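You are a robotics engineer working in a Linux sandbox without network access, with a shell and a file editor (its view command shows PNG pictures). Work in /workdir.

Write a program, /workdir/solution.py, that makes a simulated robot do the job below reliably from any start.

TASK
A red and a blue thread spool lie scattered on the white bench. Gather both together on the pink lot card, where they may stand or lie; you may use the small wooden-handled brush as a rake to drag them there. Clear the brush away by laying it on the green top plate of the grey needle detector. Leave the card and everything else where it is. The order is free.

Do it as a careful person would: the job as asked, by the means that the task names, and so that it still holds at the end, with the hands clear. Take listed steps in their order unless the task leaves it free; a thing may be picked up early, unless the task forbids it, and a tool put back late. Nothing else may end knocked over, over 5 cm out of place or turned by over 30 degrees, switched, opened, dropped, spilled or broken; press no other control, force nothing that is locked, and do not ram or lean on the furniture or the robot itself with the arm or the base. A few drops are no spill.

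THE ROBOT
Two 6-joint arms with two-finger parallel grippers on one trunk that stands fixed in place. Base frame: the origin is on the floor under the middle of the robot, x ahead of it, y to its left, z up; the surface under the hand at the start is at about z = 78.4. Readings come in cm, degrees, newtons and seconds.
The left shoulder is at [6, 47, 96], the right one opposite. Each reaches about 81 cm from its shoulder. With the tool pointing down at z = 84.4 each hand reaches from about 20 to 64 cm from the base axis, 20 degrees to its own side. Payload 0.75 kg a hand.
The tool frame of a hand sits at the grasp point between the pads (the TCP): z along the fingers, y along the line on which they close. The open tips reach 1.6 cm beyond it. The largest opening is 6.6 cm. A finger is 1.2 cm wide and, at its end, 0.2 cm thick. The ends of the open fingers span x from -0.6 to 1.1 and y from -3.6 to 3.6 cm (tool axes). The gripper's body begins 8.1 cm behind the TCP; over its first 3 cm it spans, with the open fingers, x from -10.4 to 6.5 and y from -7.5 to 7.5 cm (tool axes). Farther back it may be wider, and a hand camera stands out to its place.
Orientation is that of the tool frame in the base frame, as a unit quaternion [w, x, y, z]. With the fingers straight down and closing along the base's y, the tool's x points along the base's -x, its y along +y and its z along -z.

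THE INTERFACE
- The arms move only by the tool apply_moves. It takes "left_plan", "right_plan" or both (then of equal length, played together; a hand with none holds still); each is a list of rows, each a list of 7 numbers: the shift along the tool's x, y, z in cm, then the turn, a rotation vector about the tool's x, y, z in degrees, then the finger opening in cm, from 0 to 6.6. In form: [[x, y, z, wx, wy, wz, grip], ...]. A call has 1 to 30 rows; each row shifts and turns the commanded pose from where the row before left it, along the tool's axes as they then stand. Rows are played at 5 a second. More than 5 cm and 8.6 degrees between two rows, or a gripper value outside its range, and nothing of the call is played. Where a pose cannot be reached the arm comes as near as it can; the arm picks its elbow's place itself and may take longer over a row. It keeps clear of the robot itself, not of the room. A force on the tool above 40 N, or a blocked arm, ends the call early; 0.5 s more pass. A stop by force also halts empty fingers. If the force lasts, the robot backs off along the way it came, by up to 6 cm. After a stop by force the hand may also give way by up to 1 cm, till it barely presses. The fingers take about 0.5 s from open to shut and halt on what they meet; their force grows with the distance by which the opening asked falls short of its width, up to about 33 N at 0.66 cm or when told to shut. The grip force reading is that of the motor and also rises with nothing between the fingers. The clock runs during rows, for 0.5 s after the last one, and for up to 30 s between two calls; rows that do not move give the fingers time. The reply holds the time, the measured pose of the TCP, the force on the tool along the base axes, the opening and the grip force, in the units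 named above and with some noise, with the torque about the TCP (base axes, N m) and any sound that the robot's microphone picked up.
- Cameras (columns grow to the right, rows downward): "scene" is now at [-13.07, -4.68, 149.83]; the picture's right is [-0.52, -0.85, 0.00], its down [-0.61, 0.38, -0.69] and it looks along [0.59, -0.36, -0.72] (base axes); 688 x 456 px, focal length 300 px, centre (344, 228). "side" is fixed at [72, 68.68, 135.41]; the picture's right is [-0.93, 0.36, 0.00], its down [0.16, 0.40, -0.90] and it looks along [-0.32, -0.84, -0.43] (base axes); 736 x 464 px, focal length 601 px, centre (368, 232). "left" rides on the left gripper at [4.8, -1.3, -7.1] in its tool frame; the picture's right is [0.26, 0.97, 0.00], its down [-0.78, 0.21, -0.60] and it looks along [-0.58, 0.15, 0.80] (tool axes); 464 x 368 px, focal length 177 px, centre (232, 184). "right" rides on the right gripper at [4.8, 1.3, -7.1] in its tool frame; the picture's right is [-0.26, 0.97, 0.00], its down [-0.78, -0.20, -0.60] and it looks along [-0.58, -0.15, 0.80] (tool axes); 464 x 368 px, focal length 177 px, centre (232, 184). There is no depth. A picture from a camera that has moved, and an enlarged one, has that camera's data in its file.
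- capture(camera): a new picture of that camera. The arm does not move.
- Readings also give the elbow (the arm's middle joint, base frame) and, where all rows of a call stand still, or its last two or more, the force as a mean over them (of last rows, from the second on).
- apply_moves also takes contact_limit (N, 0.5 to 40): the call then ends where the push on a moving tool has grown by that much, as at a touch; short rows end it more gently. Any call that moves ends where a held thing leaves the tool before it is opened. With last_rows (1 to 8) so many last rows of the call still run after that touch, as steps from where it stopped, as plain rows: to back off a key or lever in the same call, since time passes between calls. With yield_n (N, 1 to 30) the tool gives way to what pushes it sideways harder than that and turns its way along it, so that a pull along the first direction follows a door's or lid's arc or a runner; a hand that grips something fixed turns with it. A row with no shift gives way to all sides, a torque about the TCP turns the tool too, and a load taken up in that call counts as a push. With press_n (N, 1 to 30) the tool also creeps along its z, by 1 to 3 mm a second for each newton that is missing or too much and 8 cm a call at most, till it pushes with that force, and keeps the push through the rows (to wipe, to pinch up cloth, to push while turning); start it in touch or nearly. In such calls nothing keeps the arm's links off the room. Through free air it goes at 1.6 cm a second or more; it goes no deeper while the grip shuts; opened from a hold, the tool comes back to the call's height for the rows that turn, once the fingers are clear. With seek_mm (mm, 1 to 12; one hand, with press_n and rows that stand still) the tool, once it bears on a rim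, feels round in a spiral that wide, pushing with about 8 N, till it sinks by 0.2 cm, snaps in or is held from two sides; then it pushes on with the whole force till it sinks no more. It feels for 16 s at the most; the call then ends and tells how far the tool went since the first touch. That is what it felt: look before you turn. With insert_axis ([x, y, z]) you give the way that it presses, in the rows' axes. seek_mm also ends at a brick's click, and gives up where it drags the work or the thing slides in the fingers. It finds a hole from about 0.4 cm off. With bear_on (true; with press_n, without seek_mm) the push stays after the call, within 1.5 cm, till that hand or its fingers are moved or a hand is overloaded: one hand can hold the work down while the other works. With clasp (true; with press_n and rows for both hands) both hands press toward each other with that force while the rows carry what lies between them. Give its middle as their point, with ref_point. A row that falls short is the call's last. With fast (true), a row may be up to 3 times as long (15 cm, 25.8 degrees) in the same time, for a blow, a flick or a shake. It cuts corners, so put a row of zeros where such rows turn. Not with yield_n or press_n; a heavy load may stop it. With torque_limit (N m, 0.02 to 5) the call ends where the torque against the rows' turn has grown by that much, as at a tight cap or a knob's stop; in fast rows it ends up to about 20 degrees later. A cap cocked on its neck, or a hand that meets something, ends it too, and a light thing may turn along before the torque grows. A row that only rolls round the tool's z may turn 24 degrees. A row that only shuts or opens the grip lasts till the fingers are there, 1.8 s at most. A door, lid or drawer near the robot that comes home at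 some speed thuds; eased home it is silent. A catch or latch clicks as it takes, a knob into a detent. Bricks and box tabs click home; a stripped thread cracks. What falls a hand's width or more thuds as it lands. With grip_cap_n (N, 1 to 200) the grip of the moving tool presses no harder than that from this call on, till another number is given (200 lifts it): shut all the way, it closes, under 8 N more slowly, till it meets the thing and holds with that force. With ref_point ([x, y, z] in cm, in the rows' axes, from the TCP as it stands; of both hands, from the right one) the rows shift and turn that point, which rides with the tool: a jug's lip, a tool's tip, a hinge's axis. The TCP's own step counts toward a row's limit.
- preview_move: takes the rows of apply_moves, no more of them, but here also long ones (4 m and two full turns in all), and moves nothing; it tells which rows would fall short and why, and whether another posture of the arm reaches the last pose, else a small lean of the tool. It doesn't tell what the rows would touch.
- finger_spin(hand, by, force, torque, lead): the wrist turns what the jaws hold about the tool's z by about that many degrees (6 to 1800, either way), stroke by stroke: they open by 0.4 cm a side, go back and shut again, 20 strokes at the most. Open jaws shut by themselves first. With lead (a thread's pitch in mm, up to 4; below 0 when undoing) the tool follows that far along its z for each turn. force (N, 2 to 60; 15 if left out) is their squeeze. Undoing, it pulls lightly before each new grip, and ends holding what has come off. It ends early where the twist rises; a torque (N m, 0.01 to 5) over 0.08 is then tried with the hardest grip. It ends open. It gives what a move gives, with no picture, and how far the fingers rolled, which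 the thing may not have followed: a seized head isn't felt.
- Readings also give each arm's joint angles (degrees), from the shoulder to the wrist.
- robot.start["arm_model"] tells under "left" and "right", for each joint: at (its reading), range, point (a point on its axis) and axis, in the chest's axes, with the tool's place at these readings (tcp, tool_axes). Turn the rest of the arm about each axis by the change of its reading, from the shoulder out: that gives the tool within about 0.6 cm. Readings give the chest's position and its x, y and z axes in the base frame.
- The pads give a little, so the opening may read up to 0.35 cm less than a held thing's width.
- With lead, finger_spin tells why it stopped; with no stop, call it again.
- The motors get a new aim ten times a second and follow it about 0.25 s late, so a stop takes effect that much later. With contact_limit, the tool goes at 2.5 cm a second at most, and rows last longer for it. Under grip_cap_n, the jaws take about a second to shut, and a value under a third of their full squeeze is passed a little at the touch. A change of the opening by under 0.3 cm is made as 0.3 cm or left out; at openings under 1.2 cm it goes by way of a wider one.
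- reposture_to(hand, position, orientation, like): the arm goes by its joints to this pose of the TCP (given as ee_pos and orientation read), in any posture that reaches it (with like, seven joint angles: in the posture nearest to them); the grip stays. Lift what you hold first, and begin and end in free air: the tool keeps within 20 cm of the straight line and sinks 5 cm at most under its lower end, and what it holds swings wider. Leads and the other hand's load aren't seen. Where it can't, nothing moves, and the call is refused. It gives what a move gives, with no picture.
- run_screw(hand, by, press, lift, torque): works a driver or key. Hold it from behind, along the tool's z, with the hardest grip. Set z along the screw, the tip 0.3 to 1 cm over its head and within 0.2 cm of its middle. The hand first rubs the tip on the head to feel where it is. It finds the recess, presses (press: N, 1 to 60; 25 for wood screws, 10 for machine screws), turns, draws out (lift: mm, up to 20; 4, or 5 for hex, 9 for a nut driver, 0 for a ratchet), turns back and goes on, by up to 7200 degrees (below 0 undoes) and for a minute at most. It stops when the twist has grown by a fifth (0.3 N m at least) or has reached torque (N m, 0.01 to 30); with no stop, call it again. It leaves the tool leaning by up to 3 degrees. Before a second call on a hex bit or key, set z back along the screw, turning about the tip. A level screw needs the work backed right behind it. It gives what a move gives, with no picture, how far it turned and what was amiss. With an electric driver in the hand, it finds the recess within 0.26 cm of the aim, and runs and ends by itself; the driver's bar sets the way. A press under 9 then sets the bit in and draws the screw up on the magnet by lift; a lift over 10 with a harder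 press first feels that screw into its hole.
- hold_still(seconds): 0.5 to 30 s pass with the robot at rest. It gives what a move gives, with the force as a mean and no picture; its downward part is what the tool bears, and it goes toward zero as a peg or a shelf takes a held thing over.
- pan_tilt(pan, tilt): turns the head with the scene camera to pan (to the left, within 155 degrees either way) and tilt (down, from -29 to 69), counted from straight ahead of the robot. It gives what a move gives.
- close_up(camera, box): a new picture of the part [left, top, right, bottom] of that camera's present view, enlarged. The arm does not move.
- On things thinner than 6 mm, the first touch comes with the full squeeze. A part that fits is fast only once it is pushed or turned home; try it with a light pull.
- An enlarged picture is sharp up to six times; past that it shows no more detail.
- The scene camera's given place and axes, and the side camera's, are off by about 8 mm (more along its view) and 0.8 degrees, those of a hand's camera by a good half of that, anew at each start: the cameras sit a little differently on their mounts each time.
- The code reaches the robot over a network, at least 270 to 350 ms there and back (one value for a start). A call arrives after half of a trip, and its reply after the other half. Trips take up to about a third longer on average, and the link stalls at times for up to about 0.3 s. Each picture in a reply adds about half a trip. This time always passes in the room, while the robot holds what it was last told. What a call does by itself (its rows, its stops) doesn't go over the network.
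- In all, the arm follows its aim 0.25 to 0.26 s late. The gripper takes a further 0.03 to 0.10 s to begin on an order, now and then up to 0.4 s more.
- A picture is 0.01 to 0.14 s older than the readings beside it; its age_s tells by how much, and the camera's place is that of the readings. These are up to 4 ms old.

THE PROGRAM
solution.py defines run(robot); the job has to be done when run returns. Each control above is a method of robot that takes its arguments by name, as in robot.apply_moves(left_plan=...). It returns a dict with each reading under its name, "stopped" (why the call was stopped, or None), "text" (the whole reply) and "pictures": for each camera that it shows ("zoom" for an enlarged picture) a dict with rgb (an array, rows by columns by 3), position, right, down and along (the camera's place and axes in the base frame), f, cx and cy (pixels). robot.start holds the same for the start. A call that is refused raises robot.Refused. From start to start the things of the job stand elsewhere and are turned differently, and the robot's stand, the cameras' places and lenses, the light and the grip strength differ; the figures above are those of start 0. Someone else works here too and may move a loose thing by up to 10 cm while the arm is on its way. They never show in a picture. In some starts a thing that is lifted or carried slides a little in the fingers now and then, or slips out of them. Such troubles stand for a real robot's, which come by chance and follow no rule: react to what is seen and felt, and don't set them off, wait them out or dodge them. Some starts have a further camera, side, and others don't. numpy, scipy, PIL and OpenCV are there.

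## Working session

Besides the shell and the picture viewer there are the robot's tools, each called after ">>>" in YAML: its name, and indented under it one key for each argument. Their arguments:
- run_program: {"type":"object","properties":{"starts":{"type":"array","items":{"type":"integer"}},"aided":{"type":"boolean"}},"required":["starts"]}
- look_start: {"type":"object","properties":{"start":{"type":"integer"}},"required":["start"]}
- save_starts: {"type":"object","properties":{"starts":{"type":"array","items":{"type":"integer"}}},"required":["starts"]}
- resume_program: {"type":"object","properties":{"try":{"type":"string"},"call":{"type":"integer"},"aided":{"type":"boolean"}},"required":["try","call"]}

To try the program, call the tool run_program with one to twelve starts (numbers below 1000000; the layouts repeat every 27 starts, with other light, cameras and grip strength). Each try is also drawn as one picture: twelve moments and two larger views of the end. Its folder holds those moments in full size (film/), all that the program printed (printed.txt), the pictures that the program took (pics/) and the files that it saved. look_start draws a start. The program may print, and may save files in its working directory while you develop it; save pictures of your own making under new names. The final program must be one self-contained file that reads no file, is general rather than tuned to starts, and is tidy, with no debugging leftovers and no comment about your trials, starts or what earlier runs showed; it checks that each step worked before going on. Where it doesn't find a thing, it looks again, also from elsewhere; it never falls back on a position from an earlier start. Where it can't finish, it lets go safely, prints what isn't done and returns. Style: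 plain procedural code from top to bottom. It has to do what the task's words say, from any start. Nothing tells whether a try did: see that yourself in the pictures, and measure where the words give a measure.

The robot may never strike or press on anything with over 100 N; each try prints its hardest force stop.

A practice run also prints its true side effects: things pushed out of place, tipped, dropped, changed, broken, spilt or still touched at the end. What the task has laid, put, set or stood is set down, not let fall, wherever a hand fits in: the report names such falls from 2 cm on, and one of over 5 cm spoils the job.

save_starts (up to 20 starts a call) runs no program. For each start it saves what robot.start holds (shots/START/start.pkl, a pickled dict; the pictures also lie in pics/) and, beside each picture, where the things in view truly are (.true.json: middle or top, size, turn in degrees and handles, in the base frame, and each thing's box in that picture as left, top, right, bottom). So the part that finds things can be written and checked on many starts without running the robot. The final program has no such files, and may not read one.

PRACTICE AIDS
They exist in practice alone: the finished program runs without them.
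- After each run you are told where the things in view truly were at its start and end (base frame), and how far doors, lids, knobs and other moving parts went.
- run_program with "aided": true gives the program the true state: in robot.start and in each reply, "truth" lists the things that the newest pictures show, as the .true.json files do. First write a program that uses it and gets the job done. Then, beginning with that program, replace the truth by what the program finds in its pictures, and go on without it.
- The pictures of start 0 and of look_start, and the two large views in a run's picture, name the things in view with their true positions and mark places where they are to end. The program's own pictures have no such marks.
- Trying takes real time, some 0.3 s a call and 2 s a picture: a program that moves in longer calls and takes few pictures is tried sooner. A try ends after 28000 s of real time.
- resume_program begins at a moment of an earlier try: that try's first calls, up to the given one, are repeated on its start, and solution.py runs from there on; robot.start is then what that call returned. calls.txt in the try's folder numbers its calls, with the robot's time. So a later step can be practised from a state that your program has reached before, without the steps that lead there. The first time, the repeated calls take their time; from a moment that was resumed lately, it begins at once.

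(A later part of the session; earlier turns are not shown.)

```bash
cd /workdir && wc -l solution.py && sed -n 1,520p solution.py
```

```text
1038 solution.py
"""Gather two thread spools on the lot card and lay the brush on the needle detector.

The program goes in rounds. In each, it parks the arms, surveys the bench with the head
camera, and moves one thing that is not yet in its place. The hand camera, calibrated on
the fingertips, guides each grasp and each setting down. It ends when a survey shows
everything in place. Lengths are in cm, angles in degrees.
"""
import cv2
import numpy as np
from scipy import ndimage
from scipy.optimize import least_squares
from scipy.spatial.transform import Rotation

UP = np.array([0.0, 0.0, 1.0])
MAX_ROUNDS = 16

# The robot.
HANDS = ("left", "right")
SIDE = {"left": 1, "right": -1}
SHOULDER = {"left": np.array([6.0, 47.0, 96.0]), "right": np.array([6.0, -47.0, 96.0])}
UPPER_ARM, FOREARM, WRIST_TO_TCP, ELBOW_CRANK = 30.59, 30.0, 19.97, 11.3
DECK_FRONT, DECK_TOP = 19.0, 83.5
OPEN = 6.6
SAG_PER_CM = 0.06
PARKS = ((30.0, 43.0, 118.0), (20.0, 24.0, 116.0))

# The things. Each way of resting has a turn of the thing's own axes and a height of its middle.
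ROUGH_BENCH_Z = 78.0
JOBS = ("brush", "red spool", "blue spool")
KIND = {"brush": "brush", "red spool": "spool", "blue spool": "spool", "card": "card", "plate": "plate"}
COLOUR = {"brush": "wood", "red spool": "red", "blue spool": "blue", "card": "pink", "plate": "green"}
GOAL = {"brush": "plate", "red spool": "card", "blue spool": "card"}
HALF = {"spool": np.array([1.4, 1.4, 2.15]), "brush": np.array([8.0, 1.6, 1.4]),
        "card": np.array([6.35, 3.8, 0.0]), "plate": np.array([20.0, 10.0, 0.0])}
RESTS = {"spool": {"upright": ((0, 0, 0), 2.15), "lying": ((0, 90, 0), 1.4)},
         "brush": {"upright": ((0, 0, 0), 1.4), "on its back": ((180, 0, 0), 1.4),
                   "on its left": ((-90, 0, 0), 1.6), "on its right": ((90, 0, 0), 1.6)},
         "card": {"upright": ((0, 0, 0), 0.0)},
         "plate": {"upright": ((0, 0, 0), 0.0)}}
BLOB_AREA = {"spool": (0.4, 14.0), "brush": (5.0, 75.0), "card": (5.0, 130.0), "plate": (40.0, 900.0)}
DETECTOR_HALF, DETECTOR_HEIGHT = np.array([21.0, 12.8]), 8.1
# The card's lines of print, each as left, right, bottom and top from the card's middle.
CARD_PRINT = ((-5.45, 1.1, 2.2, 3.1), (-5.7, 5.7, 1.5, 1.65), (-5.45, -0.6, -0.05, 0.95),
              (-5.45, -0.6, -1.45, -0.5), (-5.45, -0.6, -2.85, -1.95))

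# The map of the bench, in cells of 1 cm, and the headings that plans choose from.
MAP_CORNER, MAP_SHAPE = np.array([0.0, -105.0]), (106, 216, 32)
HEADINGS = np.arange(-180.0, 180.0, 10.0)


def dbg(*a):  #DBG
    with open("log.txt", "a") as f:  #DBG
        f.write(" ".join(str(x) for x in a).replace("np.float64", "").replace("array", "") + "\n")  #DBG
np.set_printoptions(suppress=True, linewidth=200)  #DBG
if __name__ == "solution": dbg = print  #DBG
else: print = dbg  #DBG
def keep(picture, *rest):  #DBG
    import pickle  #DBG
    with open("looks.pkl", "ab") as f:  #DBG
        pickle.dump(({k: v for k, v in picture.items() if k not in ("rgb", "masks", "value")}, int(picture["rgb"].sum()), *rest), f)  #DBG
def tru(world, name, near):  #DBG
    c = [t for t in world["reading"].get("truth", []) if t["name"] == {"brush": "suede brush"}.get(name, "thread spool") and "centre" in t]  #DBG
    return min(c, key=lambda t: np.linalg.norm(t["centre"] - near)) if c else None  #DBG
# ---------------------------------------------------------------- geometry

def turned(rotation_vector):
    return Rotation.from_rotvec(np.asarray(rotation_vector, float), degrees=True).as_matrix()


def direction(heading):
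    angle = np.radians(heading)
    return np.stack([np.cos(angle), np.sin(angle), 0 * angle], -1)


def wrapped(angle):
    return (angle + 180.0) % 360.0 - 180.0


def lattice(*axes):
    return np.stack(np.meshgrid(*axes, indexing="ij"), -1).reshape(-1, len(axes)).astype(float)


def tool_axes(yaw, lean):
    """The tool points down, swung up by lean toward the heading yaw; the fingers close level."""
    ahead, across = direction(yaw), direction(yaw + 90.0)
    sin, cos = np.sin(np.radians(lean)), np.cos(np.radians(lean))
    return np.stack([-cos * ahead - sin * UP, across, sin * ahead - cos * UP], -1)


def thing_axes(thing):
    return turned(thing["heading"] * UP) @ turned(RESTS[thing["kind"]][thing["rest"]][0])


def rest_height(thing):
    return RESTS[thing["kind"]][thing["rest"]][1]


def body_points(thing):
    """Points on a spool or the brush, from its middle, as it rests at heading 0."""
    if thing["kind"] == "spool":
        points = np.vstack([1.4 * direction(np.arange(0, 360, 45)) + z * UP for z in (-2.15, 0, 2.15)])
    else:
        points = np.vstack([lattice((0.6, 4, 7.8), (-1.5, 1.5), (-1.4, 1.4)),
                            lattice((-8, -4), (-1, 1), (0.2, 1.4))])
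    return points @ turned(RESTS[thing["kind"]][thing["rest"]][0]).T


def placed_points(thing):
    return thing["at"] + body_points(thing) @ turned(thing["heading"] * UP).T


def inset(points, sheet, half=None):
    """How far points lie inside the outline of the card or plate, seen from above."""
    half = HALF[sheet["kind"]][:2] if half is None else half
    local = (points - sheet["at"]) @ turned(sheet["heading"] * UP)
    return (half - np.abs(local[..., :2])).min(-1)


def box_distance(a, b):
    return np.hypot(np.maximum(a, 0), np.maximum(b, 0)) + np.minimum(np.maximum(a, b), 0)


def part_distances(kind, points):
    """Signed distances, in the thing's own axes, to its wood and to its thread or bristles."""
    x, y, z = np.moveaxis(points, -1, 0)
    if kind == "spool":
        radius = np.hypot(x, y)
        return (box_distance(radius - 1.4, np.abs(np.abs(z) - 1.95) - 0.18),
                box_distance(radius - 1.24, np.abs(z) - 1.8))
    half_width = np.interp(x, [-8, -1.3, 0.6], [1.0, 0.85, 1.6])
    corner = np.where(x > 0, 1.3, 0.4)
    outline = box_distance(np.abs(x) - 8 + corner, np.abs(y) - half_width + corner) - corner
    tufts = box_distance(np.abs(x - 4.2) - 3.2, np.abs(y) - 1.3)
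    return (box_distance(outline + 0.35, np.abs(z - 0.8) - 0.25) - 0.35,
            box_distance(tufts, np.abs(z + 0.6) - 0.8))


def joint_angles(hand, position, axes):
    """Joint readings for TCP poses (elbow up), and the wrist's place from the shoulder."""
    wrist = position - WRIST_TO_TCP * axes[..., 2] - SHOULDER[hand]
    span = np.clip(np.linalg.norm(wrist, axis=-1), 1.0, UPPER_ARM + FOREARM - 0.01)
    waist = np.degrees(np.arctan2(wrist[..., 1], wrist[..., 0]))
    slope = np.arctan2(np.hypot(wrist[..., 0], wrist[..., 1]), wrist[..., 2])
    upper = np.degrees(slope - np.arccos((UPPER_ARM**2 + span**2 - FOREARM**2) / (2 * UPPER_ARM * span)))
    fore = np.degrees(slope + np.arccos((FOREARM**2 + span**2 - UPPER_ARM**2) / (2 * FOREARM * span)))
    rest = np.swapaxes(tool_axes(waist, 180.0 - np.asarray(fore)[..., None]), -1, -2) @ axes
    roll = np.degrees(np.arctan2(rest[..., 1, 2], rest[..., 0, 2]))
    bend = np.degrees(np.arccos(np.clip(rest[..., 2, 2], -1, 1)))
    spin = np.degrees(np.arctan2(rest[..., 2, 1], -rest[..., 2, 0]))
    mirror = -SIDE[hand]
    angles = [mirror * waist, upper - ELBOW_CRANK, 0 * waist, fore - upper + ELBOW_CRANK,
              mirror * roll, bend, mirror * spin]
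    return np.stack(angles, -1), wrist


# ---------------------------------------------------------------- pictures

def project(picture, points):
    offset = points - picture["position"]
    depth = np.maximum(offset @ picture["along"], 0.1)
    return np.stack([picture["cx"] - 0.5 + picture["f"] * (offset @ picture["right"]) / depth,
                     picture["cy"] - 0.5 + picture["f"] * (offset @ picture["down"]) / depth], -1)


def rays(picture, pixels):
    u, v = np.moveaxis(np.asarray(pixels, float) + 0.5, -1, 0)
    ray = (picture["f"] * picture["along"] + np.multiply.outer(u - picture["cx"], picture["right"])
           + np.multiply.outer(v - picture["cy"], picture["down"]))
    return ray / np.linalg.norm(ray, axis=-1, keepdims=True)


def on_level(picture, pixels, z):
    ray = rays(picture, pixels)
    return picture["position"] + ray * (z - picture["position"][2]) / np.minimum(ray[..., 2:], -0.01)


def sample(image, pixels, outside=0):
    return ndimage.map_coordinates(image.astype(np.float32), [pixels[..., 1], pixels[..., 0]],
                                   order=1, cval=outside)


def morph(mask, operation, size):
    kernel = cv2.getStructuringElement(cv2.MORPH_ELLIPSE, (size, size))
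    return cv2.morphologyEx(mask.astype(np.uint8), operation, kernel) > 0


def pixels_of(mask, most=10**9):
    pixels = np.argwhere(mask)[:, ::-1]
    return pixels[np.linspace(0, len(pixels) - 1, min(len(pixels), most)).astype(int)]


def hull_mask(shape, pixels):
    hull = cv2.convexHull(np.round(pixels).astype(np.int32))
    return cv2.fillConvexPoly(np.zeros(shape, np.uint8), hull, 1) > 0


def box_mask(picture, thing, slack):
    """The part of the picture that a box round the thing covers."""
    box = lattice(*[(-h - slack, h + slack) for h in HALF[thing["kind"]]])
    return hull_mask(picture["value"].shape, project(picture, thing["at"] + box @ thing_axes(thing).T))


def with_masks(picture):
    """The picture with a mask for each colour, judged against the bench's white."""
    rgb = cv2.GaussianBlur(picture["rgb"].astype(np.float32), (0, 0), 0.8)
    least = rgb.min(2)
    low, high = np.percentile(least, [88, 98])
    white = np.median(rgb[(least >= low) & (least <= high)], 0) + 0.01
    hue, saturation, value = np.moveaxis(cv2.cvtColor(rgb / white, cv2.COLOR_RGB2HSV), -1, 0)

    def band(first, last, palest, deepest, darkest):
        return (((hue - first) % 360 <= (last - first) % 360) & (saturation > palest)
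                & (saturation < deepest) & (value > darkest))

    masks = {"red": band(340, 12, 0.38, 1.1, 0.15), "blue": band(213, 240, 0.3, 1.1, 0.15),
             "wood": band(12, 46, 0.23, 0.8, 0.25) & ~band(12, 30, 0.6, 1.1, 0.75),
             "pink": band(315, 8, 0.065, 0.3, 0.55),
             "green": band(145, 188, 0.15, 0.6, 0.22), "floor": band(190, 213, 0.35, 1.1, 0.2),
             "pale": (saturation < 0.21) & (value > 0.45), "dark": value < 0.35}
    strokes = cv2.morphologyEx(value, cv2.MORPH_BLACKHAT, np.ones((9, 9))) > 0.08
    masks["print"] = morph(strokes & morph(masks["pale"], cv2.MORPH_ERODE, 7), cv2.MORPH_CLOSE, 5)
    return dict(picture, masks=masks, value=value)


def hand_pose(world, hand):
    w, x, y, z = world["reading"][hand + "_orientation"]
    return np.array(world["reading"][hand + "_ee_pos"]), Rotation.from_quat([x, y, z, w]).as_matrix()


def take_picture(robot, world, camera, at=None, radius=None):
    """A camera's whole view, or a close-up that holds a ball of this radius round a point."""
    position, axes = hand_pose(world, camera) if camera in HANDS else (np.zeros(3), np.eye(3))
    if at is None:
        picture = robot.capture(camera=camera)["pictures"][camera]
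        mount = {key: axes.T @ picture[key] for key in ("right", "down", "along")}
        world["mount"][camera] = dict(picture, position=axes.T @ (picture["position"] - position), **mount)
    else:
        mount = world["mount"][camera]
        size = np.array(mount["rgb"].shape[1::-1])
        ball = np.vstack([np.eye(3), -np.eye(3), lattice(*[(-0.58, 0.58)] * 3)])
        pixels = project(mount, (at + radius * ball - position) @ axes).clip(0, size)
        half = size / 2 * np.clip((np.ptp(pixels, axis=0) / size).max(), 1 / 6, 0.98)
        middle = np.clip((pixels.min(0) + pixels.max(0)) / 2, half, size - half)
        box = [int(v) for v in (*(middle - half), *(middle + half))]
        picture = robot.close_up(camera=camera, box=box)["pictures"]["zoom"]
    mount_error = world["mount_error"].get(camera, np.zeros(3))
    return with_masks(dict(picture, position=picture["position"] + axes @ mount_error))


def find_mount_error(picture, position, axes, gap):
    """The shift of a hand camera (tool axes) that lays the fingertips' edges on their image."""
    grey = cv2.GaussianBlur(np.minimum(picture["value"], 0.8), (0, 0), 1.0)
    points, normals = [], []
    for side in (1, -1):
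        inner = gap / 2 + 0.03
        edges = np.array([[(1.04, inner + 0.74, -0.4), (0.52, inner + 0.15, 1.6)],
                          [(0.52, inner, 1.6), (-0.52, inner, 1.6)],
                          [(-0.52, inner, 1.6), (-0.78, inner, -0.4)]]) * (1, side, 1)
        for ends in position + edges @ axes.T:
            du, dv = np.diff(project(picture, ends), axis=0)[0]
            points += list(np.linspace(ends[0], ends[1], 10)[1:-1])
            normals += [side * np.array([-dv, du]) / np.hypot(du, dv)] * 8
    points, normals = np.array(points), 1.5 * np.array(normals)
    error = np.zeros(3)
    for reach, count in ((1.8, 25), (0.2, 11)):
        trials = error + lattice(*[np.linspace(-reach, reach, count)] * 3)
        pixels = project(picture, points - (trials @ axes.T)[:, None])
        contrast = sample(grey, pixels + normals) - sample(grey, pixels - normals)
        best = contrast.sum(1).argmax()
        error = trials[best]
    return error if contrast[best].reshape(6, 8).mean(1).min() > 0.08 else None


# ---------------------------------------------------------------- finding things

def support_z(world, point):
    plate = world["things"].get("plate")
    on_detector = plate is not None and inset(point, plate, DETECTOR_HALF) > 0
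    return world["bench_z"] + DETECTOR_HEIGHT * on_detector


def blobs(world, picture, name, colour, z=None):
    """Patches of this colour and the thing's size: where each would be, and its mask; likeliest first."""
    kind = KIND[name]
    mask = picture["masks"][colour]
    if kind in ("card", "plate"):
        mask = morph(morph(mask, cv2.MORPH_OPEN, 3), cv2.MORPH_CLOSE, 9)
    count, labels, stats, centres = cv2.connectedComponentsWithStats(mask.astype(np.uint8))
    ground, found = picture["masks"]["pale"] | picture["masks"]["green"], []
    for label in 1 + np.flatnonzero(stats[1:, 4] >= 6):
        if z is None:
            height = RESTS[kind]["upright"][1]
            at = on_level(picture, centres[label], world["bench_z"] + DETECTOR_HEIGHT + height)
            if kind != "plate":
                at = on_level(picture, centres[label], support_z(world, at) + height)
        else:
            at = on_level(picture, centres[label], z)
        offset = at - picture["position"]
        area = stats[label, 4] * abs(offset @ picture["along"])**3 / np.linalg.norm(offset) / picture["f"]**2
        reach = min(np.linalg.norm(at - SHOULDER[hand]) for hand in HANDS)
        if BLOB_AREA[kind][0] < area < BLOB_AREA[kind][1] and at[0] > 10 and reach < 78 + HALF[kind][0]:
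            blob = labels == label
            rim = morph(blob, cv2.MORPH_DILATE, 9) & ~blob
            found.append((area * ground[rim].mean() * picture["value"][blob].mean()**3, at, blob))
    return [(at, blob) for _, at, blob in sorted(found, key=lambda entry: -entry[0])]


def silhouette(picture, name, at, blob):
    """The whole thing round a patch of its colour, and its edge against the background."""
    masks, kind = picture["masks"], KIND[name]
    scale = picture["f"] / abs((at - picture["position"]) @ picture["along"])
    if kind in ("card", "plate"):
        region = hull_mask(blob.shape, pixels_of(blob))
        edge_zone = morph(blob, cv2.MORPH_DILATE, 5)
        behind = morph(masks["pale"] & ~masks[COLOUR[name]] & ~region, cv2.MORPH_OPEN, 3)
    else:
        region = morph(masks["wood"] | masks[COLOUR[name]], cv2.MORPH_CLOSE, 2 * int(0.15 * scale) + 3)
        region = morph(region, cv2.MORPH_OPEN, 2 * int(min(0.2 * scale, 7)) + 1)
        if kind == "spool":
            region &= hull_mask(blob.shape, project(picture, at + lattice(*[(-2.4, 2.4)] * 3)))
        labels = ndimage.label(region)[0]
        region = np.isin(labels, np.unique(labels[blob & region]))
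        edge_zone = True
        behind = morph((masks["pale"] | masks["green"] | masks["floor"]) & ~region, cv2.MORPH_OPEN, 3)
    edge = morph(region, cv2.MORPH_GRADIENT, 3) & edge_zone & morph(behind, cv2.MORPH_DILATE, 5)
    return region, pixels_of(edge, 160)


def ray_misses(kind, eye, ray):
    """By how much rays from the eye (in the thing's own axes) pass outside the thing's outline."""
    if kind in ("card", "plate"):
        steep = np.maximum(-ray[:, 2], 0.02)
        hits = eye + ray * (eye[2] / steep)[:, None]
        return (np.abs(hits[:, :2]) - HALF[kind][:2]).max(1) * steep
    depth, reach = -ray @ eye, np.linalg.norm(HALF[kind])
    for count in (21, 9):
        depths = depth[:, None] + np.linspace(-reach, reach, count)
        wood, other = part_distances(kind, eye + ray[:, None] * depths[..., None])
        distance = np.minimum(wood, other) if kind == "spool" else wood
        depth, reach = depths[np.arange(len(ray)), distance.argmin(1)], 1.6 * reach / count
    return distance.min(1)


def likeness(picture, name, region, at, axes):
    """The share of the thing's face, at this pose, that shows the colour it should."""
    masks, kind = picture["masks"], KIND[name]
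    size = np.array(region.shape[::-1])
    corners = project(picture, at + lattice(*[(-h, h) for h in HALF[kind]]) @ axes.T).clip(0, size - 1)
    pixels = lattice(*np.linspace(corners.min(0), corners.max(0), 45).T).astype(int)
    eye, ray = (picture["position"] - at) @ axes, rays(picture, pixels) @ axes
    inside = ray_misses(kind, eye, ray) < -0.03
    ray, index = ray[inside], (pixels[inside, 1], pixels[inside, 0])
    if kind in ("card", "plate"):
        right, counted = region[index], (region | masks["pale"])[index]
    else:
        depths = (-ray @ eye)[:, None] + np.linalg.norm(HALF[kind]) * np.linspace(-1, 1, 80)
        wood, other = part_distances(kind, eye + ray[:, None] * depths[..., None])
        first = np.arange(len(ray)), (np.minimum(wood, other) < 0.03).argmax(1)
        on_wood = wood[first] < other[first]
        if kind == "spool":
            right = np.where(on_wood, masks["wood"][index], masks[COLOUR[name]][index])
            counted = right | ~masks["dark"][index]
        else:
            right = np.where(on_wood, masks["wood"][index], masks["dark"][index])
            counted = np.ones(len(ray), bool)
    return right.sum() / max(counted.sum(), 30)


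def fit_pose(picture, name, region, edge, guess):
    """Move the thing's model from a guess until its outline lies on the edge; give it a score."""
    kind, start_axes, ray = KIND[name], thing_axes(guess), rays(picture, edge)
    noise = 0.04 + 0.8 * np.linalg.norm(guess["at"] - picture["position"]) / picture["f"]
    leeway = np.array([3.0, 3.0, 1.0, 2.0, 2.0, 20.0]) / 3

    def misses(change):
        axes = turned(change[3:]) @ start_axes
        return ray_misses(kind, (picture["position"] - guess["at"] - change[:3]) @ axes, ray @ axes) / noise

    def residuals(change, softness):
        miss = misses(change) / softness
        return np.concatenate([np.sign(miss) * np.sqrt(np.log1p(miss**2)), change / leeway])

    change = np.full(6, 0.01)
    for softness in (8.0, 1.0):
        change = least_squares(residuals, change, args=(softness,), x_scale=leeway, ftol=1e-4, max_nfev=30).x
    at, axes = guess["at"] + change[:3], turned(change[3:]) @ start_axes
    miss = np.abs(misses(change))
    own_edge = miss < (0.7 / noise if kind == "spool" else np.inf)
    score = np.sqrt(np.sum(miss < 2) / max(own_edge.sum(), 30)) * likeness(picture, name, region, at, axes)
    return dict(guess, at=at, heading=wrapped(guess["heading"] + change[5]), score=score)


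def guesses(picture, name, at, region):
    """The ways in which the thing may rest so as to fill this region."""
    kind = KIND[name]
    level = at[2] + 0.8 * (kind == "brush")
    spread = on_level(picture, pixels_of(region, 3000), level)
    middle, (length, width), heading = cv2.minAreaRect(spread[:, :2].astype(np.float32))
    heading, excess = heading + 90 * (width > length), max(length, width) - 2 * HALF[kind][0]
    for rest, (_, height) in RESTS[kind].items():
        turns = {"spool": (0,) if rest == "upright" else (0, 45, 90, 135), "brush": (0, 180)}.get(kind, (0, 90))
        z = at[2] - RESTS[kind]["upright"][1] + height
        place = on_level(picture, project(picture, np.array([*middle, level])), z + level - at[2]) - (level - at[2]) * UP
        for slide in (0, excess / 2, -excess / 2) if kind == "brush" and abs(excess) > 1.5 else (0,):
            for turn in turns:
                yield {"kind": kind, "rest": rest, "at": place + slide * direction(heading), "heading": heading + turn}


def recognise(picture, name, at, blob, expected=None):
    """The thing's pose if this patch of colour is the thing, else None."""
    region, edge = silhouette(picture, name, at, blob)
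    if len(edge) < 30:
        return None
    best = {"score": 0.0}
    for guess in ([expected] if expected else []) + list(guesses(picture, name, at, region)):
        best = max(best, fit_pose(picture, name, region, edge, guess), key=lambda fit: fit["score"])
        if best["score"] > 0.85:
            break
    return best if best["score"] > 0.55 else None


def match_print(picture, at):
    """The card's pose near a place from its lines of print alone, as glare can hide its pink; else None."""
    masks, ticks = picture["masks"], np.arange(-13, 13.01, 0.125)
    plane = lattice(ticks, ticks, [0]).reshape(len(ticks), -1, 3)
    pixels = project(picture, at + plane)
    covered = morph(sample(masks["wood"] | masks["red"] | masks["blue"], pixels, 1) > 0.5, cv2.MORPH_CLOSE, 9)
    shown = 1.0 - morph(covered, cv2.MORPH_DILATE, 3)

    def stripes(image):
        return cv2.GaussianBlur(image, (0, 0), 2.2) - cv2.GaussianBlur(image, (0, 0), 7)

    ink = shown * stripes(shown * (0.9 - sample(picture["value"], pixels)).clip(0))
    best = {"score": 0.0}
    for heading in np.arange(-180.0, 180.0, 3.0):
        x, y, _ = np.moveaxis(plane[40:-40, 40:-40] @ turned(heading * UP), -1, 0)
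        face = 1.0 * ((np.abs(x) < HALF["card"][0]) & (np.abs(y) < HALF["card"][1]))
        model = face * stripes(sum(0.17 * ((x > left) & (x < right) & (y > bottom) & (y < top))
                                   for left, right, bottom, top in CARD_PRINT))
        wanted = np.maximum(cv2.filter2D(shown, -1, model**2), 0.5 * np.sum(model**2))
        score = 2 * cv2.filter2D(ink, -1, model) / (wanted + cv2.filter2D(ink**2, -1, face))
        score *= np.abs(plane).max(-1) < 5
        if score.max() > best["score"]:
            best = {"kind": "card", "rest": "upright", "at": at + plane.reshape(-1, 3)[score.argmax()],
                    "heading": heading, "score": score.max()}
    return best if best["score"] > (0.5 if np.linalg.norm(best["at"] - at) < 1 else 0.68) else None


def look_closely(robot, world, camera, name, at, slack, expected=None):
    """Find the thing in a close-up, within about slack of a place."""
    radius = np.linalg.norm(HALF[KIND[name]]) + slack
    picture = take_picture(robot, world, camera, at, radius)
    if expected:
        picture["masks"]["wood"] &= box_mask(picture, expected, slack / 2)
    near = [patch for patch in blobs(world, picture, name, COLOUR[name], at[2])
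            if np.linalg.norm(patch[0] - at) < radius]
    thing = next(filter(None, (recognise(picture, name, *patch, expected) for patch in near[:3])), None)
    if name == "card" and not expected and not (thing and thing["score"] > 0.9):
        thing = match_print(picture, at) or thing
    keep(picture, camera, name, at, slack, expected, thing)  #DBG
    return thing


def search(robot, world, camera, names, spot=None):
    """Look for these things in a camera's view, or round a spot; note each that a close-up confirms."""
    picture, whole_view = take_picture(robot, world, camera, spot, 13.0), spot is None
    for name in names:
        places = [at for at, _ in blobs(world, picture, name, COLOUR[name])[:3]]
        if whole_view and name in world["last_seen"]:
            places.append(world["last_seen"][name])
        if whole_view and name == "card":
            places += [at for at, _ in blobs(world, picture, name, "print")[:4]]
        for at in places:
            thing = look_closely(robot, world, camera, name, at, 3.0)
            if thing:
                base = at[2] - RESTS[thing["kind"]]["upright"][1]
                place = on_level(picture, project(picture, thing["at"]), base + rest_height(thing))
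                world["things"][name] = dict(thing, at=place, seen_z=thing["at"][2])
                world["last_seen"][name] = np.array([*place[:2], at[2]])
                break
    return picture


def missing(world):
    """What is still to be found. The card and the spools are looked for together, as their places are compared."""
    groups = (["brush"], ["card", "red spool", "blue spool"])
    return [name for group in groups if not all(name in world["things"] for name in group) for name in group]


def find_bench(robot, world):
    """Find the detector plate, take the bench's height from it and face the space before it."""
    for pan in (None, 0, 40, -40):
        if pan is not None:
            robot.pan_tilt(pan=pan, tilt=42)
        search(robot, world, "scene", ["plate"])
        if "plate" in world["things"]:
            plate = world["things"]["plate"]
            world["bench_z"] += 0.4 * np.clip(plate["seen_z"] - plate["at"][2], -3, 3)
            robot.pan_tilt(pan=float(np.degrees(np.arctan2(plate["at"][1] + 15, 65))), tilt=48)
            return True
    return False


def survey(robot, world):
    """Find all things anew. For what is not seen, look closer, then from elsewhere."""
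    world["things"] = {"plate": world["things"]["plate"]}
    overview = search(robot, world, "scene", ["plate"] + missing(world))
    map_bench(world, overview)
    spots = lattice((30, 50, 70), np.arange(-72, 90, 26), [world["bench_z"]])
    spots = spots[map_value(world["inland"], spots) > 0]
    spots = spots[np.argsort(np.linalg.norm(spots - world["things"]["plate"]["at"] + (35, 0, 0), axis=1))][:10]
    for spot in spots:
        if missing(world):
            search(robot, world, "scene", [name for name in missing(world) if name not in world["things"]], spot)
    if missing(world) and "side" in robot.start["pictures"]:
        search(robot, world, "side", missing(world))
    for hand in HANDS:
        if missing(world) and park(robot, world, hand, PARKS[1]):
            for camera in ("scene", hand):
                search(robot, world, camera, missing(world))
```

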